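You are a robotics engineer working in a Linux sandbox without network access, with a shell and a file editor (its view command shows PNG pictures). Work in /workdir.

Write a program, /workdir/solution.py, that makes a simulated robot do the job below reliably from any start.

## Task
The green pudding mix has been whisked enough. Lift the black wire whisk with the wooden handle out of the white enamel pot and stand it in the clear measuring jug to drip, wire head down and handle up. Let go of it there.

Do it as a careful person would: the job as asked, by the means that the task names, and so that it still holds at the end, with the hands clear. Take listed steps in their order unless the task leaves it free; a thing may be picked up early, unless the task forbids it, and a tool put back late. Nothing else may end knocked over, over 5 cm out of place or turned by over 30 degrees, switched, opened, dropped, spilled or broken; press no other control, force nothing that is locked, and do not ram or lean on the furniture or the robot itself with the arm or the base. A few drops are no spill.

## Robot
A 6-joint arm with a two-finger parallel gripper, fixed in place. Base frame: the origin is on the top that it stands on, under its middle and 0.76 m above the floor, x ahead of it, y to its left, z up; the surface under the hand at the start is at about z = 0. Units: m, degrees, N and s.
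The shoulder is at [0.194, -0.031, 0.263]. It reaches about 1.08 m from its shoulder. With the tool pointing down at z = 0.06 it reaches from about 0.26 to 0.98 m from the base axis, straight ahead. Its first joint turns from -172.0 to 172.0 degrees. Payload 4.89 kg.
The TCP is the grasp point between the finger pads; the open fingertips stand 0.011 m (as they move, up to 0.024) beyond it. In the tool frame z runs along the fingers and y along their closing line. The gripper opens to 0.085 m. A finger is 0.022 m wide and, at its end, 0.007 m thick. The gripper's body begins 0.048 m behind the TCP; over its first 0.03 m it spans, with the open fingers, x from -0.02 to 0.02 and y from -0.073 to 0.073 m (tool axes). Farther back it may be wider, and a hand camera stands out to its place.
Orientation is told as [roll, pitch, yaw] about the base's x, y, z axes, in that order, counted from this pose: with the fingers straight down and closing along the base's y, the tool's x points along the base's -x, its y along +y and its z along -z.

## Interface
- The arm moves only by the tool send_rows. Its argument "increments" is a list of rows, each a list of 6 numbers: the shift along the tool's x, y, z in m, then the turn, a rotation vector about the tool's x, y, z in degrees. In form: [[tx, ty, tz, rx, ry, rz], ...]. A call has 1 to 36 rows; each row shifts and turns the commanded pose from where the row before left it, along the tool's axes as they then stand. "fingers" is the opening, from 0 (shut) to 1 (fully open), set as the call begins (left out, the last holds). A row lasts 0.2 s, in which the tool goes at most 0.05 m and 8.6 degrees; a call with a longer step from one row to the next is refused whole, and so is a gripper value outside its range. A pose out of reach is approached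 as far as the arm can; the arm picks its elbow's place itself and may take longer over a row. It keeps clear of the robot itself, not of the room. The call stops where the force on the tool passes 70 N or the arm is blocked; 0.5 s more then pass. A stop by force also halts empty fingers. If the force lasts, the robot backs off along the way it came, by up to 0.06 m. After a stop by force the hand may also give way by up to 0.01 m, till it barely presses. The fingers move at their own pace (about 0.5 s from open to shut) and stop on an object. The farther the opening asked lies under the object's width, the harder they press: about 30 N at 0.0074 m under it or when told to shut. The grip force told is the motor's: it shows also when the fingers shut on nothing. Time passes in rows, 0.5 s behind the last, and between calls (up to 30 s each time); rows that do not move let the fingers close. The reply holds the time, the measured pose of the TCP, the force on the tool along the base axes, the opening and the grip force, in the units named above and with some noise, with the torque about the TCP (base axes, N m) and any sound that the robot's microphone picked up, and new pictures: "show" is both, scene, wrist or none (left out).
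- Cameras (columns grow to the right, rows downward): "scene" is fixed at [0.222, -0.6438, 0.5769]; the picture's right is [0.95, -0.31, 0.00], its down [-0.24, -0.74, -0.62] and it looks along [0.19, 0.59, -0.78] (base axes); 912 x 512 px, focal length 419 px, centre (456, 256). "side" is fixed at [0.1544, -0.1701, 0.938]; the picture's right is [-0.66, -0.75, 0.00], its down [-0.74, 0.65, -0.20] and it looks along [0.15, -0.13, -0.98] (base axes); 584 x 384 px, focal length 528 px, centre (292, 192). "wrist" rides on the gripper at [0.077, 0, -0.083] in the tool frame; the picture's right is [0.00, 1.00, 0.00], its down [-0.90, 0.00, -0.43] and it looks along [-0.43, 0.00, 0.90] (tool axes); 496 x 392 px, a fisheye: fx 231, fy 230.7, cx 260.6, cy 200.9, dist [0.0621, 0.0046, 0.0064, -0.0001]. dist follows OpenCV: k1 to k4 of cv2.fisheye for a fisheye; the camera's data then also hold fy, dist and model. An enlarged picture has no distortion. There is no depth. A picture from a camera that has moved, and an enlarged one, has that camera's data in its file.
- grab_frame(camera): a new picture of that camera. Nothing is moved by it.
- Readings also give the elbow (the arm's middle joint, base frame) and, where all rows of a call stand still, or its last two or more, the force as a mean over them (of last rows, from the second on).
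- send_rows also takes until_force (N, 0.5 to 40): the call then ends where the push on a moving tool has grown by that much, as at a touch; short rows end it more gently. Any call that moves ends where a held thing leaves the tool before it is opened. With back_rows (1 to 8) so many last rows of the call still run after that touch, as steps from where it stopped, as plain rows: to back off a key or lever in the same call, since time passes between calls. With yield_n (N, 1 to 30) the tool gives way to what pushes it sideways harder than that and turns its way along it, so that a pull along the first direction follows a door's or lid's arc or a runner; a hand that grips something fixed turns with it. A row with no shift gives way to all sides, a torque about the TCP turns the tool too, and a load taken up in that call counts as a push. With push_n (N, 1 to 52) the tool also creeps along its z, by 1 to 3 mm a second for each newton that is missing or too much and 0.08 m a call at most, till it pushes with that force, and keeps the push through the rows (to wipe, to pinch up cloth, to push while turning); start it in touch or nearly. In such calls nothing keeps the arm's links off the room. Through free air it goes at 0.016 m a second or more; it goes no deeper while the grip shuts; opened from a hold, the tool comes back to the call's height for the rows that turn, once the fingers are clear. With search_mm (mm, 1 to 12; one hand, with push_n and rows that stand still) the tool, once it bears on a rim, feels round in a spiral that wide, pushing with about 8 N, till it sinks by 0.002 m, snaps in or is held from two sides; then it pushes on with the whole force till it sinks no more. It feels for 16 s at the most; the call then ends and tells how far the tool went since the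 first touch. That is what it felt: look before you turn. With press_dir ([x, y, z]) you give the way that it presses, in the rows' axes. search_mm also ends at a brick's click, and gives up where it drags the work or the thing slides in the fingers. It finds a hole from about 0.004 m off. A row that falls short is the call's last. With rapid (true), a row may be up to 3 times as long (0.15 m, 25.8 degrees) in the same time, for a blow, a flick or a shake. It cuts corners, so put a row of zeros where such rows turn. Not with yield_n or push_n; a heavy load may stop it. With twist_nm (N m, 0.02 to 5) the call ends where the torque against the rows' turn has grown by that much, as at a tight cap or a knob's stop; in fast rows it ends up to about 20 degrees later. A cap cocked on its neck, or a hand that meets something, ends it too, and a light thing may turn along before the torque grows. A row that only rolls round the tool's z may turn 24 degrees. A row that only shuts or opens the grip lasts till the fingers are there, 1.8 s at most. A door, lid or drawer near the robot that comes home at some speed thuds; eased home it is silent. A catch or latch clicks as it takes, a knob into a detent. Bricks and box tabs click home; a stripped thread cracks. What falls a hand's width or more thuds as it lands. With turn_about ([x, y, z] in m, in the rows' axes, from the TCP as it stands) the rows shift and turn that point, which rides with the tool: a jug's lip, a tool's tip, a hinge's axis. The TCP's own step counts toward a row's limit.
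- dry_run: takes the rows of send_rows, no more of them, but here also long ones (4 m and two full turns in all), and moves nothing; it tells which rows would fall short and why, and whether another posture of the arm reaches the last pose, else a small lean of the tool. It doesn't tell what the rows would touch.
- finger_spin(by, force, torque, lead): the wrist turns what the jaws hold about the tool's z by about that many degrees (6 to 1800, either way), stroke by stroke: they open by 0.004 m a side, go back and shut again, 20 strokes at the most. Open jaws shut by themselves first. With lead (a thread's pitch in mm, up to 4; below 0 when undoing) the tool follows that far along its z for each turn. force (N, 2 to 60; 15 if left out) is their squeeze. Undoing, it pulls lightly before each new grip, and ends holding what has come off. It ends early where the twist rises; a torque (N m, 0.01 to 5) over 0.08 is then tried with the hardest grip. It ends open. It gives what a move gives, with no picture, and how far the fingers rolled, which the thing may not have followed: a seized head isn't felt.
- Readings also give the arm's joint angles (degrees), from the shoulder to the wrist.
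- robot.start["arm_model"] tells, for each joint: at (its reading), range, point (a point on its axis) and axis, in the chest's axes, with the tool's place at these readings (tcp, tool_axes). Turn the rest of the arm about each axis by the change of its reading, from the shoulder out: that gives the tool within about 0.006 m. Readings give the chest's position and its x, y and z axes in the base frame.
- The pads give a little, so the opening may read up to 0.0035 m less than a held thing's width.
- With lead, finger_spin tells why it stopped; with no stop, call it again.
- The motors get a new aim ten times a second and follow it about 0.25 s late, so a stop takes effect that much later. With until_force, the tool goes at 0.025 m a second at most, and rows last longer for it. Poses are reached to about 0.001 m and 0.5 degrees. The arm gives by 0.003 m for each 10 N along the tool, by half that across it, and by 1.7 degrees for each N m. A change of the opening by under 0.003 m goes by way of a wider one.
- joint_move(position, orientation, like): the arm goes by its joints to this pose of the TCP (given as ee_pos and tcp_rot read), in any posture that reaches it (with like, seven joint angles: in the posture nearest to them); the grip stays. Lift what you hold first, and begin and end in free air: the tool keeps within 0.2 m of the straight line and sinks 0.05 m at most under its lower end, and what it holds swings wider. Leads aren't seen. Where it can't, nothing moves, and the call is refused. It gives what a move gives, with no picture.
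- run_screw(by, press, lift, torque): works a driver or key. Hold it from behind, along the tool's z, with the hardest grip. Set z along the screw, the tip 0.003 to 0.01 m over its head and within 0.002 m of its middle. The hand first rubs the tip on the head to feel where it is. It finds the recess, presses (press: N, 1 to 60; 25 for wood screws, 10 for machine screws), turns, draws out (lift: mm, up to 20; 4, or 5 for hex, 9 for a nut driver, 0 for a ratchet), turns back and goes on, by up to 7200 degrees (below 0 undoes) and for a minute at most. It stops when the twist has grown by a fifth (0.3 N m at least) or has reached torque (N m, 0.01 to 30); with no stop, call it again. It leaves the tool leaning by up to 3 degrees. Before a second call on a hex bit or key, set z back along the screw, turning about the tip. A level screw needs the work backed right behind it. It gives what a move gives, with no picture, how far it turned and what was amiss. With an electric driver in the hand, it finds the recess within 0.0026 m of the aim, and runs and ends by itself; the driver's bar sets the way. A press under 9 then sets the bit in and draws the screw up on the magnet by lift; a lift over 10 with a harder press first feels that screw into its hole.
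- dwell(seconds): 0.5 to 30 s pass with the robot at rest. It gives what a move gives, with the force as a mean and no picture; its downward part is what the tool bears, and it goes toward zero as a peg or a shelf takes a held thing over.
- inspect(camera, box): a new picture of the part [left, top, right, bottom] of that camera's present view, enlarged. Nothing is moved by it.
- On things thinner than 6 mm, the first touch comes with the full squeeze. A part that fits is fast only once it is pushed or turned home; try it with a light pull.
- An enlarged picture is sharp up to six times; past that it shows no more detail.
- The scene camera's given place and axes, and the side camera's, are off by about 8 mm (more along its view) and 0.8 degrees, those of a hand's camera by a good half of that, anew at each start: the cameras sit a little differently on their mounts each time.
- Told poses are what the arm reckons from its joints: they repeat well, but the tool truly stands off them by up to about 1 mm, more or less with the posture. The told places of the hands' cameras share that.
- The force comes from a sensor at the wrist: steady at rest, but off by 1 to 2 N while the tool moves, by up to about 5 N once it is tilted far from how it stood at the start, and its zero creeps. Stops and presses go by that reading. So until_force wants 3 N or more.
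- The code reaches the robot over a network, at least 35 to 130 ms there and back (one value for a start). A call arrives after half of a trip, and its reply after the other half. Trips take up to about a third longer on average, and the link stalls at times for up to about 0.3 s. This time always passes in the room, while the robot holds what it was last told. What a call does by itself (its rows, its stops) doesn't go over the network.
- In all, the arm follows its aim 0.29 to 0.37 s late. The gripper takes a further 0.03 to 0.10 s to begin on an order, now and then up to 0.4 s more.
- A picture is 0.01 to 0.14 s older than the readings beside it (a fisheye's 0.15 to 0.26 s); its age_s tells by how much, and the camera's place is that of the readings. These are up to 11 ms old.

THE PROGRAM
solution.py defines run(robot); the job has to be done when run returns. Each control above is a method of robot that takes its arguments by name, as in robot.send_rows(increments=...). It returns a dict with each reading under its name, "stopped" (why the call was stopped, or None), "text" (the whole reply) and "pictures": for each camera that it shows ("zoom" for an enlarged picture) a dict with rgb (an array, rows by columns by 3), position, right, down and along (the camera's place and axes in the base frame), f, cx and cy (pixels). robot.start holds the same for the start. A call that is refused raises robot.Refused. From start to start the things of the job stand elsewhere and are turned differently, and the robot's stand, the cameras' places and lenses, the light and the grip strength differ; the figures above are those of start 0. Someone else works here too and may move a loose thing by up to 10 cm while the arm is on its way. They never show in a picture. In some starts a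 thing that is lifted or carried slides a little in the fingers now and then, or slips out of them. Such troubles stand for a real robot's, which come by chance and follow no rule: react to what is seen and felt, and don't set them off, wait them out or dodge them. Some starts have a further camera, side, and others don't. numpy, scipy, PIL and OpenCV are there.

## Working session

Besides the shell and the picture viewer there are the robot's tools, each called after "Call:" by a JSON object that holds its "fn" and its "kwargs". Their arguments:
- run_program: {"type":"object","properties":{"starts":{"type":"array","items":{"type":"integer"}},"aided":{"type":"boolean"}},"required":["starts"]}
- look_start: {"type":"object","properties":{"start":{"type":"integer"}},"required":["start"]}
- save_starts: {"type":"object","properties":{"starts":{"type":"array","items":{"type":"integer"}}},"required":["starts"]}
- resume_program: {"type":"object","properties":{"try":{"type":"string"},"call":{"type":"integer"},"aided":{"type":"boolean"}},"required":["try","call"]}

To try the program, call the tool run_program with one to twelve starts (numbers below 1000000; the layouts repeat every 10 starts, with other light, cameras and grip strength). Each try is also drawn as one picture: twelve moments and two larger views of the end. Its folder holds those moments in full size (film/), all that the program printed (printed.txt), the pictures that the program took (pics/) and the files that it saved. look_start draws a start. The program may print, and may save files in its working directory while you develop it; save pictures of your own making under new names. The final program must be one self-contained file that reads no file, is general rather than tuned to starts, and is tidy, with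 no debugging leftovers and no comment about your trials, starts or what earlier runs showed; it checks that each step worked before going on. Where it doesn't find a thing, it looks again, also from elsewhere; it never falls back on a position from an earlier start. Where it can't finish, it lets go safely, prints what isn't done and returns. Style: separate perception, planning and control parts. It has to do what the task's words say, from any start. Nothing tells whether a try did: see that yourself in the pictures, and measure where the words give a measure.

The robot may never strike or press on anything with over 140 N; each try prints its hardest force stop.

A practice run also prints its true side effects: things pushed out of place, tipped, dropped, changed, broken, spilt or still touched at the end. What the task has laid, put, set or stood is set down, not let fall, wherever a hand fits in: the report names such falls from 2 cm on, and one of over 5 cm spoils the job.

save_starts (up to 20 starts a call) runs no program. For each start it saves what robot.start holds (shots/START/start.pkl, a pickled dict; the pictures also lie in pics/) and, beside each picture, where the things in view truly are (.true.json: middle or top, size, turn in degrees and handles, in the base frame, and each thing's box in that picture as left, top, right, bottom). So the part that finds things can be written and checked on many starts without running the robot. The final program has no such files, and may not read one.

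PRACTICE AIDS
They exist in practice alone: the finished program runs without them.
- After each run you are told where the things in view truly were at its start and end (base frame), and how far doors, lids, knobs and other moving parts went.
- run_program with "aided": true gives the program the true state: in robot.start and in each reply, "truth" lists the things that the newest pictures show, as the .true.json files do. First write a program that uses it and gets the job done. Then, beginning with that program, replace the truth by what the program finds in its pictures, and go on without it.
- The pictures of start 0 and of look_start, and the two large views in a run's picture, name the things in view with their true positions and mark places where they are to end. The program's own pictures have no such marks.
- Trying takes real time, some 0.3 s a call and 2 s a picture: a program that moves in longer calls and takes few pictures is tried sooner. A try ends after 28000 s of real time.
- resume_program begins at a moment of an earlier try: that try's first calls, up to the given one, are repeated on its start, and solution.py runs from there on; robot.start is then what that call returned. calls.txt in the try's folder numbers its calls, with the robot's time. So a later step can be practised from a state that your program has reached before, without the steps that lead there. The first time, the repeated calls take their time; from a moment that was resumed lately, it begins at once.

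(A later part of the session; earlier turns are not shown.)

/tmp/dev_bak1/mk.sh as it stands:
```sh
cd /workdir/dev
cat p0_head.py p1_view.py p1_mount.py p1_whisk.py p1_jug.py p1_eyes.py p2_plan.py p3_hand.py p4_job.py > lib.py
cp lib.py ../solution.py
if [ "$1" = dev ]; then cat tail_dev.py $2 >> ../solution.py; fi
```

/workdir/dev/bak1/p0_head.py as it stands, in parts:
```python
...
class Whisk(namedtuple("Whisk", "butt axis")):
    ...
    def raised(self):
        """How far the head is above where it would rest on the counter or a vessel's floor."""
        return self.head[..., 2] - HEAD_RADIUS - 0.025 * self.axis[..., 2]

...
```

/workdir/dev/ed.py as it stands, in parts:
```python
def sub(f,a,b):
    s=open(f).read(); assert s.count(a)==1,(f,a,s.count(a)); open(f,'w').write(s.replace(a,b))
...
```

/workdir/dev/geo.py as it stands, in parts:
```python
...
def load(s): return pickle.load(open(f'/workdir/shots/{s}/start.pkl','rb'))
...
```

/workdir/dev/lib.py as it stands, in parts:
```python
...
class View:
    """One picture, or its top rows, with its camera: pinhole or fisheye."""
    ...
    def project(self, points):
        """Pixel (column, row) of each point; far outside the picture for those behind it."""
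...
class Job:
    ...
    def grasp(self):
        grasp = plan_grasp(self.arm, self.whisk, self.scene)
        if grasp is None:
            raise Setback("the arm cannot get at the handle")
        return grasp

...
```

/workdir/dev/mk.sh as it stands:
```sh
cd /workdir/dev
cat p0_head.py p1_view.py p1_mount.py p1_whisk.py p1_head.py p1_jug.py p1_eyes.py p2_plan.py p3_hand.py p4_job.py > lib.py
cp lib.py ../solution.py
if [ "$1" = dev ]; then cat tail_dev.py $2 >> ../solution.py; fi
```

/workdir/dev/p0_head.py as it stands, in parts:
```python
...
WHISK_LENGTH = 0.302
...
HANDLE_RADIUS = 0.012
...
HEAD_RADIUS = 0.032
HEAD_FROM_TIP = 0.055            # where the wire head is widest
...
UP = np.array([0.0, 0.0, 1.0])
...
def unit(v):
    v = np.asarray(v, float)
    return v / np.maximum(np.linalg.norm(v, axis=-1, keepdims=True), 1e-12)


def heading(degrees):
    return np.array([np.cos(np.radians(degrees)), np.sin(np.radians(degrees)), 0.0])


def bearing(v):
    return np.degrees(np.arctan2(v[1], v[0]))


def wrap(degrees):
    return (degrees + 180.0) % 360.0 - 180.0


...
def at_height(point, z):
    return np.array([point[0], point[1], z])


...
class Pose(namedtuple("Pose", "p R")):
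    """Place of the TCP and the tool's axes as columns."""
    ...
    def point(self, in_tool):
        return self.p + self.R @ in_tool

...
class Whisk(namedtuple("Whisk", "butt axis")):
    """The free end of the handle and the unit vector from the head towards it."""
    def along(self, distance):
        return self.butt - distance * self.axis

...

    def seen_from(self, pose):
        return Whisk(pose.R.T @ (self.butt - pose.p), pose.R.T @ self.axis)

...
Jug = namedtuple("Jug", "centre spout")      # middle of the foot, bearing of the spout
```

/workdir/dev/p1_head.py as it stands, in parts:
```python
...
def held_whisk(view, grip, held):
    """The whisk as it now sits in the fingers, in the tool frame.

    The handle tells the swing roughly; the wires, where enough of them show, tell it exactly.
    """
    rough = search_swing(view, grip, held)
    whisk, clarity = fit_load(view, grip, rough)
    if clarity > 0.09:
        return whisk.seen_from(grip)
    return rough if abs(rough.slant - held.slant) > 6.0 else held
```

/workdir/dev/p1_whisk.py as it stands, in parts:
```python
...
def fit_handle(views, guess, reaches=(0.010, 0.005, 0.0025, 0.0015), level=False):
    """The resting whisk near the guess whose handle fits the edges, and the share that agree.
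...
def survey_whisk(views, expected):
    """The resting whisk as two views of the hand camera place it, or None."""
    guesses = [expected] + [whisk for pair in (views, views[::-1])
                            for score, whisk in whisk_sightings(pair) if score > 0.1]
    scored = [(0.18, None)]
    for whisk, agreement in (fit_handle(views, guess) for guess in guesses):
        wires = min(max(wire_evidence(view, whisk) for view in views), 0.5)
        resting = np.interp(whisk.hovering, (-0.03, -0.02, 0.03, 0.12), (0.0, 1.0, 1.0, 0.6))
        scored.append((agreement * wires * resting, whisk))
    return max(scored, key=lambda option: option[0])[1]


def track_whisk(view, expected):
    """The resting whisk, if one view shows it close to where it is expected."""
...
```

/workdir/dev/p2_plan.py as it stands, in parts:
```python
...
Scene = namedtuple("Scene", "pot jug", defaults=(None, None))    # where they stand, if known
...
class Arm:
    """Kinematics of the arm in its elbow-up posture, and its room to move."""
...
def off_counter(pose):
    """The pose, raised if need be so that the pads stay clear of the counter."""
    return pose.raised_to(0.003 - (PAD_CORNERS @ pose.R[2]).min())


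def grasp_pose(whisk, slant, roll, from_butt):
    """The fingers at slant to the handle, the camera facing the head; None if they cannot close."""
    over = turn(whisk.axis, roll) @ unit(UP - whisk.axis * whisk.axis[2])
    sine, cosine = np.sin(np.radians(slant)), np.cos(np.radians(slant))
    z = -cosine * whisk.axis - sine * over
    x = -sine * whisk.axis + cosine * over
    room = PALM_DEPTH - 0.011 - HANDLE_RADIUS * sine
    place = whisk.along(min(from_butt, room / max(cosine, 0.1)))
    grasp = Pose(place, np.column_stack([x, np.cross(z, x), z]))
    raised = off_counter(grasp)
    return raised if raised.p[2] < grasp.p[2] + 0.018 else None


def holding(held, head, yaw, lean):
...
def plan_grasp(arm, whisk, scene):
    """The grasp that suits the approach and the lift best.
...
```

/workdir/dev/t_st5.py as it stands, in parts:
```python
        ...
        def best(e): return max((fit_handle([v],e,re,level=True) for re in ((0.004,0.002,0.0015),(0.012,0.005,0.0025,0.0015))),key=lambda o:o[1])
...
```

```bash
cd /workdir; sed -n 1010,1490p solution.py
```

```text
    return cheapest(options)


def plan_grasp(arm, whisk, scene):
    """The grasp that suits the approach and the lift best.

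    A small slant keeps the head in the hand camera's view and the tool nearly upright at the jug.
    """
    options = []
    for slant, roll, from_butt in product((26, 31, 36, 43, 50, 57, 64, 75, 85, 95, 105),
                                          (0, 12, -12, 25, -25, 40, -40), (0.06, 0.025, 0.09)):
        grasp = grasp_pose(whisk, slant, roll, from_butt)
        tilt = np.inf if grasp is None else angle_between(grasp.R[:, 2], -UP)
        if tilt < 48.0:
            cost = ((slant - 26) / 15.0 + abs(roll) / 60.0 + max(0.0, tilt - 35.0) / 15.0
                    + 25.0 * abs(from_butt - 0.06))
            way_in = straight(grasp.backed_off(APPROACH), grasp, steps=3)
            options.append((cost + arm.rate(way_in, scene), grasp))
    options = sorted((option for option in options if np.isfinite(option[0])), key=lambda o: o[0])
    return cheapest([(cost + 0.5 * plan_lift(arm, grasp, whisk.seen_from(grasp), scene)[0], grasp)
                     for cost, grasp in options[:10]])[1]


def plan_put_back(arm, here, held, home, scene):
    """A pose in which the whisk leans on the pot's rim as it first did, and the way to above it."""
    options = []
    for swing in (0, 20, -20, 40, -40, 60, -60):
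        head = scene.pot + turn(UP, swing) @ (home.head - scene.pot)
        resting = holding(held, head, bearing(home.axis) + swing, 90.0 - home.elevation)
        above = resting.shifted(0.14 * UP)
        cost = arm.rate([above, resting.shifted(0.02 * UP)], scene) + abs(swing) / 30.0
        options.append((cost, above, resting))
    return best_reached(arm, here, options, scene, held, len(options))


class Placing(namedtuple("Placing", "yaw lean_to first_lean stand_off")):
    """The hand's yaw at the jug and the bearing for the handle to lean in.

    The whisk arrives with first_lean and by stand_off beside the jug, so as not to hide it.
    """

    def beside(self, held, jug):
        head = at_height(jug.centre + self.stand_off, CARRY_HEIGHT + 0.01)
        return holding(held, head, self.yaw, self.first_lean)

    def upright(self, held, jug, tip_height):
        return holding(held, at_height(jug.centre, tip_height + HEAD_FROM_TIP), self.yaw, 0.0)

    def leaned(self, held, upright, lean=REST_LEAN):
        R = turn(np.cross(UP, heading(self.lean_to)), lean) @ upright.R
        return Pose(upright.point(held.head) - R @ held.head, R)

    def stages(self, held, jug):
        poses = [self.upright(held, jug, z) for z in (ENTRY_HEIGHT, 0.08, 0.0)]
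        resting = self.leaned(held, poses[-1])
        return poses + [resting, resting.backed_off(RETREAT)]


def view_angle(pose, point):
    """How far from the middle of the hand camera's picture a point lies."""
    return angle_between(pose.R @ CAMERA_AXIS, point - pose.point(CAMERA_IN_TOOL))


def plan_placing(arm, here, held, scene):
    """How to stand the whisk in the jug, and the way to the pose beside it.

    The handle best leans away from the hand, and onto neither the spout nor the jug's handle.
    """
    if held.slant > JUG_SLANT:
        return None, None
    jug, roll, head = scene.jug, arm.angles(here)[5], held.carried_by(here).head
    options = []
    for yaw in range(-180, 180, 15):
        endings = []
        for aside in (0, 40, -40, 75, -75):
            from_spout = abs(wrap(yaw + aside - jug.spout))
            cost = abs(aside) / 60.0 + 0.8 * (from_spout < 45.0) + 0.3 * (from_spout > 140.0)
            stages = Placing(yaw, yaw + aside, 0.0, 0.0).stages(held, jug)
            endings.append((cost + arm.rate(stages, scene), yaw + aside))
        ending_cost, lean_to = cheapest(endings)
        if lean_to is None:
            continue
        for share, side in product((1.0, 0.5), (90, -90, 130, -130, 180)):
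            placing = Placing(yaw, lean_to, share * carrying_lean(held), 0.11 * heading(yaw + side))
            beside = placing.beside(held, jug)
            way_in = straight(beside, placing.upright(held, jug, ENTRY_HEIGHT), held.head, steps=3)
            cost = (arm.rate(way_in, scene, held) + abs(arm.angles(beside)[5] - roll) / 150.0
                    + max(0.0, view_angle(beside, at_height(jug.centre, JUG_HEIGHT)) - 32.0) / 10.0
                    + 2.0 * flat_distance(head, beside.point(held.head)) + 0.4 * (side == 180))
            if np.isfinite(cost):
                options.append((ending_cost + cost, beside, placing))
    return best_reached(arm, here, options, scene, held, 40)


# ---------------------------------------------------------------------------------------
# Control
# ---------------------------------------------------------------------------------------

ATTEMPTS = 7
MAX_ROWS = 36
ROW_TIME = 0.2


class Setback(Exception):
    """A step did not work out; the job is taken up again from what is seen then."""


class Hand:
    """Moves the tool along paths of poses and keeps the latest readings."""

    def __init__(self, robot):
        self.robot = robot
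        self.reading = robot.start
        self.aim = self.pose

    @property
    def pose(self):
        R = Rotation.from_euler("xyz", self.reading["tcp_rot"], degrees=True).as_matrix()
        return Pose(np.array(self.reading["ee_pos"], float), R @ TOOL_DOWN)

    @property
    def gap(self):
        return self.reading["finger_gap"]

    def move(self, path, speed=0.2, until_force=None):
        """Follow the poses; tell whether the last one was reached without a stop."""
        options = {} if until_force is None else {"until_force": until_force}
        for poses in self._timed([self.aim] + list(path), speed, eased=until_force is None):
            rows = [[*map(float, a.R.T @ (b.p - a.p)), *map(float, a.turn_to(b))]
                    for a, b in zip([self.aim] + poses, poses)]
            self.reading = self.robot.send_rows(increments=rows, **options)
            self.aim, pose = poses[-1], self.pose
            missed = max(np.linalg.norm(pose.p - self.aim.p) / 0.004,
                         np.linalg.norm(pose.turn_to(self.aim)) / 1.5)
            if self.reading["stopped"] or missed > 1.0:
                self.aim = pose
            if self.reading["stopped"] or missed > 2.5:
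                return False
        return True

    def set_fingers(self, gap):
        self.reading = self.robot.send_rows(increments=[[0.0] * 6] * 3, fingers=gap / FULL_OPENING)

    def open_to(self, gap):
        if self.gap < gap - 0.004:
            self.set_fingers(gap)

    def rest(self, seconds):
        self.reading = self.robot.dwell(seconds=seconds)

    @staticmethod
    def _timed(path, speed, eased):
        """The path cut into rows, as one list of poses for each call."""
        shift, twist = speed * ROW_TIME, min(7.0, 200.0 * speed * ROW_TIME)
        lengths = [max(np.linalg.norm(b.p - a.p) / shift, np.linalg.norm(a.turn_to(b)) / twist,
                       1e-6) for a, b in zip(path, path[1:])]
        marks = np.r_[0.0, np.cumsum(lengths)]
        calls = int(marks[-1] // (MAX_ROWS - 4)) + 1
        share = marks[-1] / calls
        ramp = [0.25, 0.5, 0.75] if eased else []
        full_rows = max(int(np.ceil(share - 2 * sum(ramp))), 0 if eased else 1)
        rates = ramp + [1.0] * full_rows + ramp[::-1]
        for call in range(calls):
            poses = []
            for mark in share * (call + np.cumsum(rates) / sum(rates)):
                i = min(np.searchsorted(marks, mark, side="right") - 1, len(lengths) - 1)
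                t, a, b = (mark - marks[i]) / lengths[i], path[i], path[i + 1]
                R = a.R @ Rotation.from_rotvec(t * a.turn_to(b), degrees=True).as_matrix()
                poses.append(Pose(a.p + t * (b.p - a.p), R))
            yield poses


def stands_in(whisk, jug):
    return (whisk.elevation > 45.0 and whisk.hovering < 0.04
            and flat_distance(whisk.head, jug.centre) < JUG_RIM_RADIUS)


def settled_in(jug, lean_to):
    """The whisk at rest in the jug: its head against one wall, its neck on the rim opposite."""
    head = at_height(jug.centre + (HEAD_RADIUS - JUG_BASE_RADIUS) * heading(lean_to), HEAD_FROM_TIP)
    neck = at_height(jug.centre + (JUG_RIM_RADIUS - 0.02) * heading(lean_to), JUG_HEIGHT + 0.008)
    axis = unit(neck - head)
    return Whisk(head + (WHISK_LENGTH - HEAD_FROM_TIP) * axis, axis)


class Job:
    """The steps of the job, and what is known of the things between them."""

    def __init__(self, robot):
        self.hand, self.eyes, self.arm = Hand(robot), Eyes(robot), Arm(robot.start)
        overview = View(robot.start["pictures"]["scene"])
        self.open_spaces = [0.4 * heading(bearing(place)) for place in
                            (overview.on_plane(overview.centre, 0.0), self.hand.pose.p)]
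        self.jug = None
        self.whisk = None            # where it was last seen at rest or let go
        self.home = None             # where it lay in the pot when it was first taken
        self.held = None             # in the tool frame, while it is in the fingers

    @property
    def pot(self):
        whisk = self.home or self.whisk
        return whisk and at_height(whisk.along(0.75 * WHISK_LENGTH), 0.0)

    @property
    def scene(self):
        return Scene(self.pot, self.jug)

    def attempt(self):
        """One go at the job from whatever state things are in."""
        self.rise()
        if self.held is None:
            self.find_whisk()
            self.find_jug()
            if stands_in(self.whisk, self.jug):
                return
            self.approach_whisk()
            self.pick_up()
        placing = self.bring_to_jug()
        self.lower_into_jug(placing)
        self.lean(placing)
        self.let_go()
        self.check_result(placing)
        self.rise()

    # Moving

    def go(self, path, speed, until_force=None):
        if path is None:
            raise Setback("there is no free way for the arm")
        arrived = self.hand.move(path, speed, until_force)
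        self.check_grip()
        if not arrived:
            self.arm.avoid(path[-1])
            raise Setback("the hand was stopped on its way")

    def check_grip(self):
        if self.held is not None and abs(self.hand.gap - 2 * HANDLE_RADIUS) > 0.007:
            self.whisk, self.held = self.held.carried_by(self.hand.pose), None
            raise Setback("the whisk is not in the fingers")

    def rise(self):
        """Up until the hand and its load clear what stands on the counter."""
        here = self.hand.aim
        if self.held is None:
            self.hand.open_to(GRASP_OPENING)
            path = plan_rise(self.arm, here, TRAVEL_HEIGHT + self.headroom)
        else:
            path = [here.raised_to(here.p[2] + CARRY_HEIGHT - here.point(self.held.head)[2])]
        if np.linalg.norm(path[-1].p - here.p) > 0.005:
            self.hand.move(path, 0.1)
        self.check_grip()
        if self.held is None:
            self.hand.open_to(FULL_OPENING)

    @property
    def headroom(self):
        """Extra height for the empty hand while the whisk may be standing upright."""
        return 0.0 if self.whisk is None else float(np.clip(self.whisk.butt[2] - 0.18, 0.0, 0.1))

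    def look_down_on(self, place, yaw=None, speed=0.2):
        """Bring the hand camera over a place; tell whether the arm gets there."""
        self.rise()
        height = VIEW_HEIGHT + (self.headroom if self.held is None else 0.13)
        path = plan_view(self.arm, self.hand.aim, place, height, self.scene, self.held, yaw)
        if path is not None:
            self.go(path, speed)
        return path is not None

    # Looking

    def wrist_view(self):
        """Taken at rest, since a picture is older than the readings beside it."""
        self.hand.rest(0.5)
        self.check_grip()
        return self.eyes.wrist_view(self.hand.pose, self.hand.gap)

    def lookouts(self):
        """The views of all cameras, from here and then from one vantage point after another."""
        yield [self.wrist_view()] + self.eyes.fixed_views()
        known = [self.pot, self.jug and self.jug.centre]
        for place in [place for place in known if place is not None] + self.open_spaces:
            for aside in (120, -120):
                if self.look_down_on(place, bearing(place) + aside, 0.1):
                    yield [self.wrist_view()] + self.eyes.fixed_views()

    def survey(self, view, expected):
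        """The resting whisk as the view from here and one from a step aside show it, or None."""
        self.go(plan_sidestep(self.arm, self.hand.aim, self.scene), 0.1)
        return survey_whisk([view, self.wrist_view()], expected)

    def find_whisk(self):
        ruled_out = []
        for views in self.lookouts():
            rough = sight_whisk(views, ruled_out)
            if rough is None:
                continue
            self.whisk = rough
            if self.look_down_on(rough.along(0.1), bearing(rough.axis)):
                seen = self.survey(self.wrist_view(), rough)
                if seen is not None:
                    self.whisk = seen
                    return
            ruled_out.append(rough.butt)
        raise Setback("the whisk is not to be seen")

    def look_at_whisk(self):
        """Measure the resting whisk again; the view is returned for further use."""
        view = self.wrist_view()
        seen = track_whisk(view, self.whisk)
        if seen is None:
            raise Setback("the whisk is no longer where it was")
        self.whisk = seen
        return view

    def find_jug(self):
        ruled_out = [(self.pot, POT_RADIUS)]
        for views in chain([self.eyes.first_views], self.lookouts()):
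            rough = sight_jug(views, self.pot, 0.7, 0.15, ruled_out)
            if rough is None:
                continue
            if self.look_down_on(rough):
                view = self.wrist_view()
                centre = locate_jug(view, rough)
                if centre is not None:
                    self.jug = Jug(centre, spout_bearing(view, centre))
                    return
            ruled_out.append((rough, 0.05))
        raise Setback("the jug is not to be seen")

    def jug_has_moved(self, view):
        """Check the jug's place in passing, and keep it up to date."""
        expected, tolerance = self.jug.centre, 0.012
        centre = locate_jug(view, expected, measured=True)
        if centre is None:
            centre, tolerance = sight_jug(self.eyes.fixed_views(), expected, 0.13, 0.25), 0.03
        moved = centre is not None and flat_distance(centre, expected) > tolerance
        if moved:
            self.jug = self.jug._replace(centre=centre)
        return moved

    def look_at_load(self):
        """Measure how the whisk sits in the fingers; the view is returned for further use."""
        view = self.wrist_view()
        self.held = held_whisk(view, self.hand.pose, self.held)
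        return view

    # Taking the whisk

    def grasp(self):
        grasp = plan_grasp(self.arm, self.whisk, self.scene)
        if grasp is None:
            raise Setback("the arm cannot get at the handle")
        return grasp

    def approach_whisk(self):
        """Go to a hand's width from the handle, and see that nothing has been moved meanwhile."""
        ready = self.grasp().backed_off(APPROACH)
        above = ready.raised_to(0.24 + self.headroom)
        way = plan_travel(self.arm, self.hand.aim, above, self.scene)[1]
        self.go(way and way + [ready], 0.15)
        if self.jug_has_moved(self.look_at_whisk()):
            raise Setback("the jug has been moved")

    def pick_up(self):
        grasp, expected = self.grasp(), self.whisk
        self.hand.set_fingers(GRASP_OPENING)
        self.go([grasp.backed_off(APPROACH - 0.02)], 0.08)
        self.go([grasp], 0.025, until_force=5.0)
        self.look_at_whisk()
        correction = self.whisk.along(0.04) - expected.along(0.04)
        self.go([off_counter(grasp.shifted(correction))], 0.025, until_force=5.0)
        self.hand.set_fingers(0.0)
        self.home, self.held = self.home or self.whisk, self.whisk.seen_from(self.hand.aim)
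        self.check_grip()
        self.go(plan_lift(self.arm, self.hand.aim, self.held, self.scene)[1], 0.1)
        self.look_at_load()

    def put_back(self):
        """Lay the whisk in the pot as it first lay, and let go."""
        for _ in range(3):
            slant = self.held.slant
            resting, way = plan_put_back(self.arm, self.hand.aim, self.held, self.home, self.scene)
            self.go(way, 0.1)
            self.look_at_load()
            if abs(self.held.slant - slant) < 6.0:
                break
        self.hand.move([resting], 0.025, until_force=3.0)
        self.let_go()

    # Standing it in the jug

    def bring_to_jug(self):
        """Carry the whisk to where the jug shows beside it, and measure both there."""
        for _ in range(4):
            placing, way = plan_placing(self.arm, self.hand.aim, self.held, self.scene)
            if placing is None:
                self.put_back()
                raise Setback("the grip did not suit the jug, so the whisk is back in the pot")
            self.go(way, 0.13)
            view, expected = self.look_at_load(), self.jug.centre
            centre = locate_jug(view, expected, measured=True)
            if centre is None:
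                self.find_jug()
            elif flat_distance(centre, expected) > 0.015:
                self.jug = Jug(centre, spout_bearing(view, centre))
            else:
                self.jug = self.jug._replace(centre=centre)
                return placing
        raise Setback("the jug does not stay put")

    def lower_into_jug(self, placing):
        """Down the middle of the jug until the tip touches its floor, then just off it."""
        def upright(tip_height):
            goal = placing.upright(self.held, self.jug, tip_height)
            return straight(self.hand.aim, goal, self.held.head)

        def check():
            if self.jug_has_moved(self.look_at_load()):
                raise Setback("the jug has been moved")

        self.go(upright(ENTRY_HEIGHT), 0.08)
        check()
        self.go(upright(ENTRY_HEIGHT), 0.05)
        self.go(upright(0.05), 0.025, until_force=4.0)
        check()
        self.go(upright(0.03), 0.025, until_force=4.0)
        untouched = self.hand.move(upright(-0.015), 0.012, until_force=3.0)
        self.check_grip()
        check()
        if untouched or abs(self.held.carried_by(self.hand.pose).tip[2] - JUG_FLOOR) > 0.015:
            raise Setback("the whisk did not come to rest on the floor of the jug")
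        self.go([self.hand.aim.shifted(0.002 * UP)], 0.03)

    def lean(self, placing):
        """Tilt the whisk about its head towards the rim, where it will come to rest."""
        here = self.hand.aim
        path = straight(here, placing.leaned(self.held, here), self.held.head)
        self.hand.move(path, 0.025, until_force=4.0)
        self.check_grip()

    def let_go(self):
        self.whisk, self.held = self.held.carried_by(self.hand.pose), None
        self.hand.set_fingers(0.04)
        self.hand.set_fingers(FULL_OPENING)
        self.hand.move([self.hand.aim.backed_off(RETREAT)], 0.06)

    def check_result(self, placing):
        view = self.wrist_view()
        self.jug_has_moved(view)
        seen = self.survey(view, settled_in(self.jug, placing.lean_to))
        if seen is None or not stands_in(seen, self.jug):
            raise Setback("the whisk is not seen standing in the jug")

    def give_up(self):
        """Set a held whisk down, in the pot if that can be done, and take the hand away."""
        with suppress(Setback):
            self.rise()
            if self.held is not None:
                self.put_back()
        if self.held is not None:
            self.hand.move([self.hand.aim.shifted(-0.3 * UP)], 0.025, until_force=3.0)
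            self.let_go()
        self.rise()


def run(robot):
    job = Job(robot)
    for _ in range(ATTEMPTS):
        try:
            job.attempt()
            print("Done: the whisk stands in the jug, head down, and the hand is clear.")
            return
        except (Setback, robot.Refused, ValueError) as trouble:
            print(f"Setback: {trouble}.")
    with suppress(robot.Refused):
        job.give_up()
    print("Not done: the whisk has not been stood in the jug.")
```

```bash
cd /workdir; ls runs | grep -E '^02[4-7]' | tr '\n' ' '; echo; cat dev/tail_dev.py; cat dev/x_drop.py; cat runs/024_start938/dev.log | head -80
```

```text
024_start415 024_start902 024_start917 024_start924 024_start930 024_start938 024_start949 024_start953 024_start966 024_start971 025_start415 026_start415 027_start1000 027_start1002 027_start1003 027_start1005 027_start1006 027_start1008 


import pickle, sys, traceback, time
class Spy:
    def __init__(self, robot):
        self.r = robot; self.Refused = robot.Refused; self.start = robot.start; self.known = {}; self.n = 0
        self.log = open('dev.log', 'w'); self.job = None; self.note(robot.start, 'start')
    def say(self, *a): print(*a, file=self.log, flush=True)
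    def where(self):
        names = [f.name for f in traceback.extract_stack() if f.name in ('find_whisk','find_jug','approach_whisk','pick_up','bring_to_jug','lower_into_jug','check_result','lean','let_go','give_up','rise','put_back')]
        return names[0] if names else 'attempt'
    def note(self, r, tag):
        seen = [t['name'] for t in r.get('truth') or []]
        for t in r.get('truth') or []: self.known[t['name']] = t
        j = self.job
        state = j and dict(pose=tuple(j.hand.pose), gap=j.hand.gap, offset=j.eyes.offset, held=j.held and tuple(j.held), whisk=j.whisk and tuple(j.whisk), jug=j.jug and tuple(j.jug))
        pickle.dump(dict(r, known=dict(self.known), seen=seen, tag=tag, state=state), open(f'{self.n:02d}_{tag}.pkl', 'wb')); self.n += 1
    def grab_frame(self, camera):
        r = self.r.grab_frame(camera=camera); self.note(r, f'{self.where()}_{camera}'); return r
    def inspect(self, **k):
        r = self.r.inspect(**k); self.note(r, f'{self.where()}_zoom'); return r
    def dwell(self, **k): return self.r.dwell(**k)
    def send_rows(self, **k):
        r = HOOK(self, k) if HOOK else self.r.send_rows(**k)
        sound = [l for l in r['text'].split('\n') if 'sound' in l or 'heard' in l]
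        self.say('  move', self.where(), len(k['increments']), 't', r['time'], r['ee_pos'], 'F', r['wrist_force'], 'gap', r['finger_gap'], r['stopped'] or '', sound or '')
        return r
HOOK = None
plain_run = run; fit0 = fit_handle
def run(robot):
    spy = Spy(robot); g = globals(); init = Job.__init__
    def new_init(self, r): init(self, r); spy.job = self
    Job.__init__ = new_init
    def mm(v): return (1e3 * np.asarray(v)).round(1).tolist()
    def werr(w):
        t = spy.known.get('whisk')
        return None if w is None else ('elev %.1f' % w.elevation, t and mm(w.along(0.15) - t['centre']), t and (t['centre'], t['yaw'], t['tilt']))
    def jerr(c):
        t = spy.known.get('jug')
        return None if c is None else (c[:2].round(3).tolist(), t and mm((c - t['top'])[:2]))
    def wrap_fn(owner, name, show):
        f = owner[name] if isinstance(owner, dict) else getattr(owner, name)
        def h(*a, **k):
            t = time.process_time(); out = f(*a, **k); spy.say(f'{spy.n - 1:02d}', name, '%.1fs' % (time.process_time() - t), show(out, *a)); return out
        owner.__setitem__(name, h) if isinstance(owner, dict) else setattr(owner, name, h)
    wrap_fn(g, 'survey_whisk', lambda o, *a: (werr(o), 'agree %.2f' % (o and fit0(a[0], o, (0.0015,), True)[1] or 0)))
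    wrap_fn(g, 'track_whisk', lambda o, *a: (werr(o), 'agree %.2f' % (o and fit0([a[0]], o, (0.0015,), True)[1] or 0)))
    wrap_fn(g, 'held_whisk', lambda o, v, pose, held: o and (mm(o.butt), 'slant %.1f' % angle_between(o.axis, -UP), 'tip', mm(o.tip), werr(o.carried_by(pose))[:2]))
    wrap_fn(g, 'fit_load', lambda o, *a: 'clarity %.2f' % o[1])
    wrap_fn(g, 'sight_whisk', lambda o, *a: werr(o))
    wrap_fn(g, 'sight_jug', lambda o, *a: jerr(o))
    wrap_fn(g, 'locate_jug', lambda o, *a: jerr(o))
    wrap_fn(g, 'mount_offset', lambda o, *a: mm(o))
    wrap_fn(g, 'plan_placing', lambda o, *a: o and o[0])
    def say(*a, **k):
        if 'file' not in k: spy.say('PRINT', *a)
        sys.modules['builtins'].print(*a, **k)
    g['print'] = say
    plain_run(spy)
PHASES = [('pick_up', 4, 0.35), ('pick_up', 4, 0.95), ('bring_to_jug', 1, 0.5), ('bring_to_jug', 1, 0.95), ('lower_into_jug', 1, 0.95), ('pick_up', 4, 0.65), ('bring_to_jug', 1, 0.25), ('lower_into_jug', 3, 0.5)]
STATE = dict(n=0, done=False)
def HOOK(spy, k):
    import os
    if 'phase' not in STATE:
        p = spy.start['ee_pos']
        STATE['phase'] = PHASES[int(round(abs(p[0] * 1e4) + abs(p[1] * 1e4))) % len(PHASES)]
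        number = int(os.getcwd().split('start')[-1])
        if number >= 300: STATE['phase'] = PHASES[number // 10 % 10 % len(PHASES)]
        spy.say('PRINT phase', STATE['phase'])
    name, count, share = STATE['phase']
    if not STATE['done'] and spy.where() == name and 'fingers' not in k:
        STATE['n'] += 1
        if spy.job.held is not None and STATE['n'] >= count:
            STATE['done'] = True
            rows = k['increments']
            spy.r.send_rows(**dict(k, increments=rows[:max(1, int(share * len(rows)))]))
            spy.r.send_rows(increments=[[0.0] * 6] * 3, fingers=0.42)
            r = spy.r.send_rows(increments=[[0.0] * 6] * 3, fingers=0.0)
            return dict(r, stopped='dropped')
    return spy.r.send_rows(**k)
PRINT phase ('bring_to_jug', 1, 0.95)
  move rise 7 t 2.2 [0.368, 0.3327, 0.32] F [0.2, -0.6, 0.3] gap 0.0852  
01 mount_offset 0.2s [4.2, -4.5, -4.2]
03 sight_whisk 0.6s ('elev 25.0', [2.0, -2.7, 0.3], ([0.499, 0.279, 0.083], -157.0, 25))
  move find_whisk 23 t 10.0 [0.4193, 0.2188, 0.336] F [0.0, 0.1, 1.2] gap 0.0852  
04 mount_offset 0.4s [3.9, -4.8, -4.2]
  move find_whisk 7 t 13.7 [0.3696, 0.2682, 0.3358] F [0.1, -1.1, 0.4] gap 0.0852  
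05 mount_offset 0.4s [4.2, -4.5, -4.2]
05 survey_whisk 1.0s (('elev 24.4', [-0.2, -1.1, -2.4], ([0.499, 0.279, 0.083], -157.0, 25)), 'agree 0.89')
05 sight_jug 2.4s ([0.3, 0.131], [3.6, -1.9])
  move find_jug 6 t 20.9 [0.3623, 0.1683, 0.3357] F [0.5, 0.1, -0.4] gap 0.0852  
06 locate_jug 0.1s ([0.296, 0.136], [0.1, 2.6])
  move approach_whisk 10 t 25.3 [0.3581, 0.2314, 0.2038] F [-0.8, -1.6, 1.7] gap 0.0852  
07 track_whisk 0.1s (('elev 24.3', [1.9, -1.0, -2.1], ([0.499, 0.279, 0.083], -157.0, 25)), 'agree 0.83')
07 locate_jug 0.1s ([0.301, 0.134], [4.6, 1.1])
  move pick_up 3 t 28.8 [0.3581, 0.2314, 0.2037] F [-1.1, -1.7, 1.9] gap 0.052  
  move pick_up 6 t 30.7 [0.3702, 0.2342, 0.1864] F [-1.2, -1.7, 1.5] gap 0.052  
  move pick_up 14 t 34.2 [0.4052, 0.2397, 0.1265] F [-1.8, -1.3, 1.1] gap 0.052  
08 track_whisk 0.2s (('elev 24.4', [2.2, -0.4, -2.1], ([0.499, 0.279, 0.083], -157.0, 25)), 'agree 0.89')
  move pick_up 1 t 36.8 [0.4062, 0.2393, 0.1266] F [-1.2, -1.0, 1.2] gap 0.052  
  move pick_up 3 t 38.3 [0.4061, 0.2394, 0.1267] F [-1.5, -0.2, 2.1] gap 0.0244  
  move pick_up 19 t 42.9 [0.4841, 0.2379, 0.4288] F [0.7, -0.3, -1.5] gap 0.0244  
09 fit_load 0.9s clarity 0.13
09 held_whisk 0.9s ([-20.6, 0.5, -28.9], 'slant 35.1', 'tip', [153.3, -0.2, 218.0], ('elev 55.1', [-0.6, -0.7, -5.4]))
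09 plan_placing 0.2s Placing(yaw=-135, lean_to=-135, first_lean=np.float64(17.567449304606654), stand_off=array([ 0.10958142, -0.00958713,  0.        ]))
  move bring_to_jug 11 t 51.0 [0.3637, 0.0868, 0.4405] F [0.8, -0.4, 0.5] gap 0.0 dropped 
PRINT Setback: the whisk is not in the fingers.
  move rise 3 t 52.8 [0.3637, 0.0868, 0.4405] F [1.1, -0.6, 1.1] gap 0.0516  
  move rise 3 t 54.3 [0.3637, 0.0868, 0.4405] F [0.5, -0.9, 0.9] gap 0.0852  
12 sight_whisk 0.4s ('elev 75.3', [2.6, -27.5, 126.8], ([0.283, 0.007, 0.024], -136.0, 13))
  move find_whisk 15 t 60.1 [0.3515, -0.1517, 0.4379] F [0.0, -0.1, 0.6] gap 0.0852  
  move find_whisk 7 t 63.5 [0.4124, -0.1163, 0.4374] F [-0.6, -0.3, 0.8] gap 0.0852  
14 survey_whisk 1.6s (('elev -12.6', [-2.7, -3.2, 17.8], ([0.283, 0.007, 0.024], -136.0, 13)), 'agree 0.60')
14 sight_jug 2.3s ([0.3, 0.132], [5.1, -1.3])
  move find_jug 10 t 71.4 [0.3546, 0.1173, 0.3367] F [0.2, -0.7, 0.4] gap 0.0852  
15 locate_jug 0.1s ([0.299, 0.134], [3.6, 1.2])
  move approach_whisk 28 t 79.3 [0.2753, -0.0843, 0.1105] F [0.7, 1.6, -0.2] gap 0.0852  
16 track_whisk 0.2s (('elev -12.5', [6.3, -11.6, 17.6], ([0.283, 0.007, 0.024], -136.0, 13)), 'agree 0.63')
16 locate_jug 0.1s None
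18 sight_jug 0.2s ([0.299, 0.131], [4.1, -2.3])
  move pick_up 3 t 83.0 [0.2752, -0.0843, 0.1106] F [1.0, 1.8, 0.1] gap 0.0524  
  move pick_up 6 t 84.9 [0.2679, -0.081, 0.0954] F [1.3, 1.8, -0.2] gap 0.0524  
  move pick_up 14 t 88.5 [0.244, -0.0425, 0.042] F [0.0, 1.4, 0.6] gap 0.0524  
19 track_whisk 0.2s (('elev -12.5', [9.2, -7.1, 17.6], ([0.283, 0.007, 0.024], -136.0, 13)), 'agree 0.60')
  move pick_up 2 t 91.1 [0.2479, -0.0393, 0.0418] F [0.2, 1.6, 0.3] gap 0.0524  
  move pick_up 3 t 92.4 [0.2489, -0.0414, 0.0458] F [0.5, 0.9, 0.7] gap 0.0 stopped in row 2: the force on the tool passed its limit at 70 N (the readings are from after the stop); the commanded pose is now the measured one 
PRINT Setback: the whisk is not in the fingers.
  move rise 3 t 94.2 [0.249, -0.0415, 0.0461] F [0.1, 1.6, 0.5] gap 0.0524  
  move rise 17 t 98.3 [0.2502, -0.0398, 0.3246] F [0.4, 2.3, 0.0] gap 0.0524  
  move rise 3 t 100.1 [0.2502, -0.0398, 0.3246] F [0.1, 2.2, 0.0] gap 0.0852  
22 sight_whisk 0.4s ('elev -2.5', [1.3, 1.3, 3.5], ([0.276, 0.014, 0.024], -139.0, 7))
  move find_whisk 19 t 106.5 [0.3585, -0.0867, 0.3366] F [-0.4, 0.7, -0.1] gap 0.0852  
  move find_whisk 7 t 109.9 [0.393, -0.025, 0.3365] F [-0.2, -1.4, 0.2] gap 0.0852  
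24 survey_whisk 1.5s (('elev -11.6', [1.5, -6.0, 16.0], ([0.276, 0.014, 0.024], -139.0, 7)), 'agree 0.72')
24 sight_jug 2.1s ([0.3, 0.132], [8.1, -5.3])
  move find_jug 8 t 117.1 [0.357, 0.1318, 0.3365] F [0.3, -0.6, 1.0] gap 0.0852  
25 locate_jug 0.1s ([0.295, 0.138], [2.6, 1.2])
  move approach_whisk 31 t 125.5 [0.2636, -0.0779, 0.1099] F [0.1, 1.9, 0.6] gap 0.0852  
26 track_whisk 0.1s (('elev -11.7', [5.0, -11.9, 16.0], ([0.276, 0.014, 0.024], -139.0, 7)), 'agree 0.80')
26 locate_jug 0.1s None
28 sight_jug 0.1s ([0.297, 0.135], [5.1, -2.3])
  move pick_up 3 t 128.9 [0.2636, -0.078, 0.11] F [0.3, 2.6, 0.4] gap 0.0524  
  move pick_up 6 t 130.9 [0.255, -0.0716, 0.0953] F [0.2, 1.3, -0.3] gap 0.0524  
  move pick_up 14 t 134.4 [0.2333, -0.0322, 0.0417] F [0.4, 1.5, 0.3] gap 0.0524  
29 track_whisk 0.2s (('elev -11.7', [8.1, -6.5, 16.0], ([0.276, 0.014, 0.024], -139.0, 7)), 'agree 0.49')
  move pick_up 2 t 137.0 [0.2372, -0.0279, 0.0416] F [-0.7, 1.9, 0.1] gap 0.0524  
  move pick_up 3 t 138.5 [0.2386, -0.0309, 0.0453] F [0.2, 1.5, 1.2] gap 0.0 stopped in row 3: the force on the tool passed its limit at 70 N (the readings are from after the stop); the commanded pose is now the measured one 
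PRINT Setback: the whisk is not in the fingers.
  move rise 3 t 140.2 [0.2387, -0.0307, 0.0453] F [0.7, 1.2, 0.4] gap 0.052  
  move rise 17 t 143.0 [0.2396, -0.0308, 0.2083] F [-0.2, 2.1, -0.3] gap 0.052  
  move rise 3 t 144.7 [0.2398, -0.0312, 0.2079] F [1.4, -0.3, -1.7] gap 0.0856  
32 sight_whisk 0.4s ('elev -31.0', [18.0, -12.3, 68.8], ([0.271, 0.021, 0.024], -145.0, 4))
  move find_whisk 9 t 147.5 [0.2401, -0.0315, 0.2083] F [2.3, 0.0, -0.2] gap 0.086 stopped in row 2: the arm was blocked (arm near the robot's body); the commanded pose is now the measured one 
  move find_whisk 20 t 152.3 [0.3687, -0.0779, 0.3372] F [-0.1, -0.1, 0.8] gap 0.0848  
  move find_whisk 7 t 155.8 [0.4032, -0.017, 0.337] F [-0.6, -0.3, 0.2] gap 0.0848  
34 survey_whisk 1.5s (('elev -11.7', [0.1, -6.0, 14.0], ([0.271, 0.021, 0.024], -145.0, 4)), 'agree 0.77')
34 sight_jug 2.2s ([0.3, 0.132], [10.1, -7.3])
  move find_jug 8 t 163.1 [0.3559, 0.1323, 0.3368] F [0.2, -0.4, 0.5] gap 0.0848  
35 locate_jug 0.1s ([0.293, 0.14], [2.6, 1.2])
  move approach_whisk 31 t 171.4 [0.2612, -0.059, 0.1099] F [1.1, 2.1, 0.5] gap 0.0848  
```

```bash
cd /workdir; ls runs/024_start938 | head -70; cat dev/t_sw4.py | head -50; cat dev/rep.py
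```

```text
00_start.pkl
01_find_whisk_wrist.pkl
02_find_whisk_scene.pkl
03_find_whisk_side.pkl
04_find_whisk_wrist.pkl
05_find_whisk_wrist.pkl
06_find_jug_wrist.pkl
07_approach_whisk_wrist.pkl
08_pick_up_wrist.pkl
09_pick_up_wrist.pkl
10_find_whisk_wrist.pkl
11_find_whisk_scene.pkl
12_find_whisk_side.pkl
13_find_whisk_wrist.pkl
14_find_whisk_wrist.pkl
15_find_jug_wrist.pkl
16_approach_whisk_wrist.pkl
17_approach_whisk_scene.pkl
18_approach_whisk_side.pkl
19_pick_up_wrist.pkl
20_find_whisk_wrist.pkl
21_find_whisk_scene.pkl
22_find_whisk_side.pkl
23_find_whisk_wrist.pkl
24_find_whisk_wrist.pkl
25_find_jug_wrist.pkl
26_approach_whisk_wrist.pkl
27_approach_whisk_scene.pkl
28_approach_whisk_side.pkl
29_pick_up_wrist.pkl
30_find_whisk_wrist.pkl
31_find_whisk_scene.pkl
32_find_whisk_side.pkl
33_find_whisk_wrist.pkl
34_find_whisk_wrist.pkl
35_find_jug_wrist.pkl
36_approach_whisk_wrist.pkl
37_approach_whisk_scene.pkl
38_approach_whisk_side.pkl
39_pick_up_wrist.pkl
40_find_whisk_wrist.pkl
41_find_whisk_scene.pkl
42_find_whisk_side.pkl
43_find_whisk_wrist.pkl
44_find_whisk_wrist.pkl
45_find_jug_wrist.pkl
46_approach_whisk_wrist.pkl
47_approach_whisk_scene.pkl
48_approach_whisk_side.pkl
49_pick_up_wrist.pkl
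50_find_whisk_wrist.pkl
51_find_whisk_scene.pkl
52_find_whisk_side.pkl
53_find_whisk_wrist.pkl
54_find_whisk_scene.pkl
55_find_whisk_side.pkl
calls.txt
dev.log
film
film.png
pics
printed.txt
solution.py
from t_sw2 import *
import time
f0=lib.fit_load; last={}
def spy(*a):
    last['o']=f0(*a); return last['o']
lib.fit_load=spy
for pre in sys.argv[1:]:
    res={}
    for name,v,pose,held,true in frames(pre):
        t=time.time()
        w=lib.held_whisk(v,pose,held)
        pivot=held.along(held.butt@held.axis); c=w.along(.153)-pivot
        res.setdefault(name[:-3],[]).append((true,np.degrees(np.arctan2(c[0],c[2]))-true,last['o'][1],time.time()-t))
    for k,r in res.items(): print(k,' '.join('%.0f%+.1f/%s'%(x[0],x[1],('%.2f'%x[2])[1:]) for x in r),'%.1fs'%r[0][3])
import sys,glob,re,pickle,numpy as np
for d in sorted(glob.glob('/workdir/runs/'+sys.argv[1]+'*')):
    L=open(d+'/dev.log').read().split('\n')
    sl=[re.search(r'slant ([\d.]+)',l).group(1) if 'slant' in l else 'None' for l in L if 'held_whisk' in l]
    cl=[l.split()[-1][1:] for l in L if 'fit_load' in l]
    er=[max(map(abs,eval(re.findall(r'\[[^\[\]]*\]',l)[-1]))) for l in L if 'held_whisk' in l and l.endswith(']))')]
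    js=[];ws=[]
    for f in sorted(glob.glob(d+'/*.pkl'),key=lambda f:int(f.split('/')[-1].split('_')[0])):
        k=pickle.load(open(f,'rb'))['known'];tag=f.split('/')[-1][:7]
        if 'jug' in k and (not js or np.linalg.norm(np.subtract(k['jug']['top'],js[-1][1]))>.0035): js.append((tag,k['jug']['top']))
    print(d.split('/')[-1],'slant',' '.join(sl[:9]),'| clar',min(cl,default=''),'| err',max(er,default=''),'| jug',[(t,(1e3*np.subtract(p,js[0][1]))[:2].round().tolist()) for t,p in js[1:6]],'| end',' '.join(l.split()[1][0]+(l.split('elev ')[1][:5].strip("',") if 'elev' in l else 'X')+'/'+l.split('agree ')[1][1:4] for l in L if 'agree' in l)[:200],[l[6:] for l in L if l.startswith('PRINT') and 'Done' not in l])
```

```bash
cd /workdir/dev; cat > t_flat.py <<'E'
import pickle,sys,numpy as np,cv2,lib
d='/workdir/runs/024_start938/'
ims=[]
for a in ('23_find_whisk_wrist','24_find_whisk_wrist','29_pick_up_wrist'):
    r=pickle.load(open(d+a+'.pkl','rb'))
    ims.append(cv2.resize(np.asarray(r['pictures']['wrist']['rgb']).astype(np.uint8),None,fx=1.3,fy=1.3))
    print(r['known']['whisk'])
cv2.imwrite('v.png',np.hstack(ims)[...,::-1])
E
python3 t_flat.py
```

```text
{'name': 'whisk', 'centre': [0.276, 0.014, 0.024], 'size': [0.306, 0.063, 0.061], 'yaw': -139.0, 'tilt': 7, 'foot_top_z': [-0.02, 0.069]}
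{'name': 'whisk', 'centre': [0.276, 0.014, 0.024], 'size': [0.306, 0.063, 0.061], 'yaw': -139.0, 'tilt': 7, 'foot_top_z': [-0.02, 0.069]}
{'name': 'whisk', 'centre': [0.276, 0.014, 0.024], 'size': [0.306, 0.063, 0.061], 'yaw': -139.0, 'tilt': 7, 'foot_top_z': [-0.02, 0.069]}
```

View /workdir/dev/v.png

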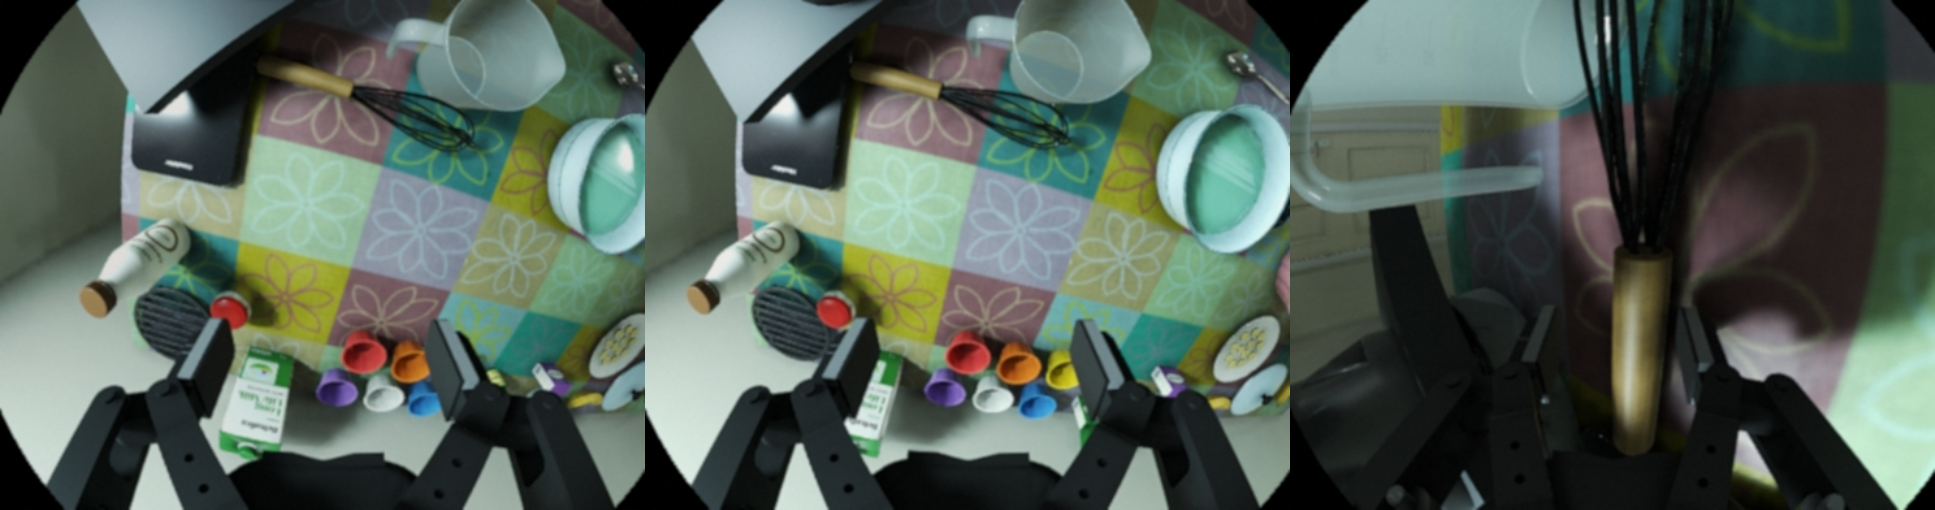

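```bash
cd /workdir/dev; mkdir -p bak5; cp p*.py bak5/; cat ed.py; cat > e6.py <<'E'
from ed import *
sub('p2_plan.py', """    raised = off_counter(grasp)
    return raised if raised.p[2] < grasp.p[2] + 0.018 else None
""", """    raised = off_counter(grasp)
    rise = raised.p[2] - grasp.p[2]
    return raised if rise < 0.018 and rise * abs(grasp.R[2, 1]) < 0.005 else None
""")
sub('p1_whisk.py', """    return max(scored, key=lambda option: option[0])[1]


def track_whisk""", """    best = max(scored, key=lambda option: option[0])[1]
    if best is not None and best.butt[2] < 0.03 and -18.0 < best.elevation < 5.0:
        return fit_handle(views, best.laid_flat(), level=True)[0]
    return best


def track_whisk""")
sub('p0_head.py', """    def seen_from(self, pose):""", """    def laid_flat(self):
        \"\"\"With both head and butt on the counter.\"\"\"
        slope = (HANDLE_RADIUS - HEAD_RADIUS) / (WHISK_LENGTH - HEAD_FROM_TIP)
        axis = unit(heading(bearing(self.axis)) + slope * UP)
        return Whisk(at_height(self.butt, HANDLE_RADIUS), axis)

    def seen_from(self, pose):""")
sub('p1_head.py', "if clarity > 0.09:", "if clarity > 0.1:")
E
python3 e6.py; sh mk.sh; cat > t_flat2.py <<'E'
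import pickle,sys,glob,numpy as np,lib
for d in sorted(glob.glob('/workdir/runs/024_*')):
    fs=sorted(glob.glob(d+'/*.pkl'),key=lambda f:int(f.split('/')[-1].split('_')[0]))
    for a,b in zip(fs,fs[1:]):
        if 'find_whisk_wrist' in a and 'find_whisk_wrist' in b:
            ra,rb=[pickle.load(open(f,'rb')) for f in (a,b)]
            t=rb['known']['whisk']
            if t['centre'][2]>0.04: continue
            vs=[]
            for r in (ra,rb):
                pose=lib.Pose(*r['state']['pose']); off=rb['state']['offset']; pic=r['pictures']['wrist']
                palm=lib.View(pic,off).project(pose.point([0.022,0,-lib.PALM_DEPTH]))
                vs.append(lib.View(pic,off,rows=int(palm[1])))
            w=lib.survey_whisk(vs,lib.Whisk(*rb['state']['whisk']))
            print(b[-42:], w and (round(w.elevation,1),(1e3*(w.along(.15)-t['centre'])).round(1), round(lib.wrap(lib.bearing(w.axis)-t['yaw']),1)), w and lib.plan_grasp(lib.Arm(pickle.load(open(fs[0],'rb'))),w,lib.Scene(None,rb['state']['jug'] and lib.Jug(*rb['state']['jug']))) is not None)
E
python3 t_flat2.py
```

```text
def sub(f,a,b):
    s=open(f).read(); assert s.count(a)==1,(f,a,s.count(a)); open(f,'w').write(s.replace(a,b))
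def between(f,a,b,new):
    s=open(f).read(); i=s.index(a); j=s.index(b,i) if b else len(s); open(f,'w').write(s[:i]+new+s[j:])
/runs/024_start415/15_find_whisk_wrist.pkl (np.float64(-4.6), array([-0.3,  4. ,  3.1]), np.float64(0.8)) True
/runs/024_start930/16_find_whisk_wrist.pkl (np.float64(-4.7), array([-0.4, -3.3,  0.1]), np.float64(0.2)) True
/runs/024_start938/14_find_whisk_wrist.pkl (np.float64(-4.6), array([-2.7, -0.4,  0.1]), np.float64(2.2)) False
/runs/024_start938/24_find_whisk_wrist.pkl (np.float64(-4.7), array([ 1.6, -3.8,  0.1]), np.float64(-1.1)) False
/runs/024_start938/34_find_whisk_wrist.pkl (np.float64(-4.6), array([ 0.2, -4.4,  0.1]), np.float64(-0.6)) False
/runs/024_start938/44_find_whisk_wrist.pkl (np.float64(-4.6), array([ 2.2, -3.1,  0. ]), np.float64(-1.2)) False
/runs/024_start953/15_find_whisk_wrist.pkl (np.float64(-4.6), array([-2.5,  1.4,  7. ]), np.float64(0.3)) True
```

```bash
cd /workdir; sh dev/mk.sh dev x_drop.py; python3 -c "import ast;ast.parse(open('solution.py').read())"
```

```text
(no output)
```

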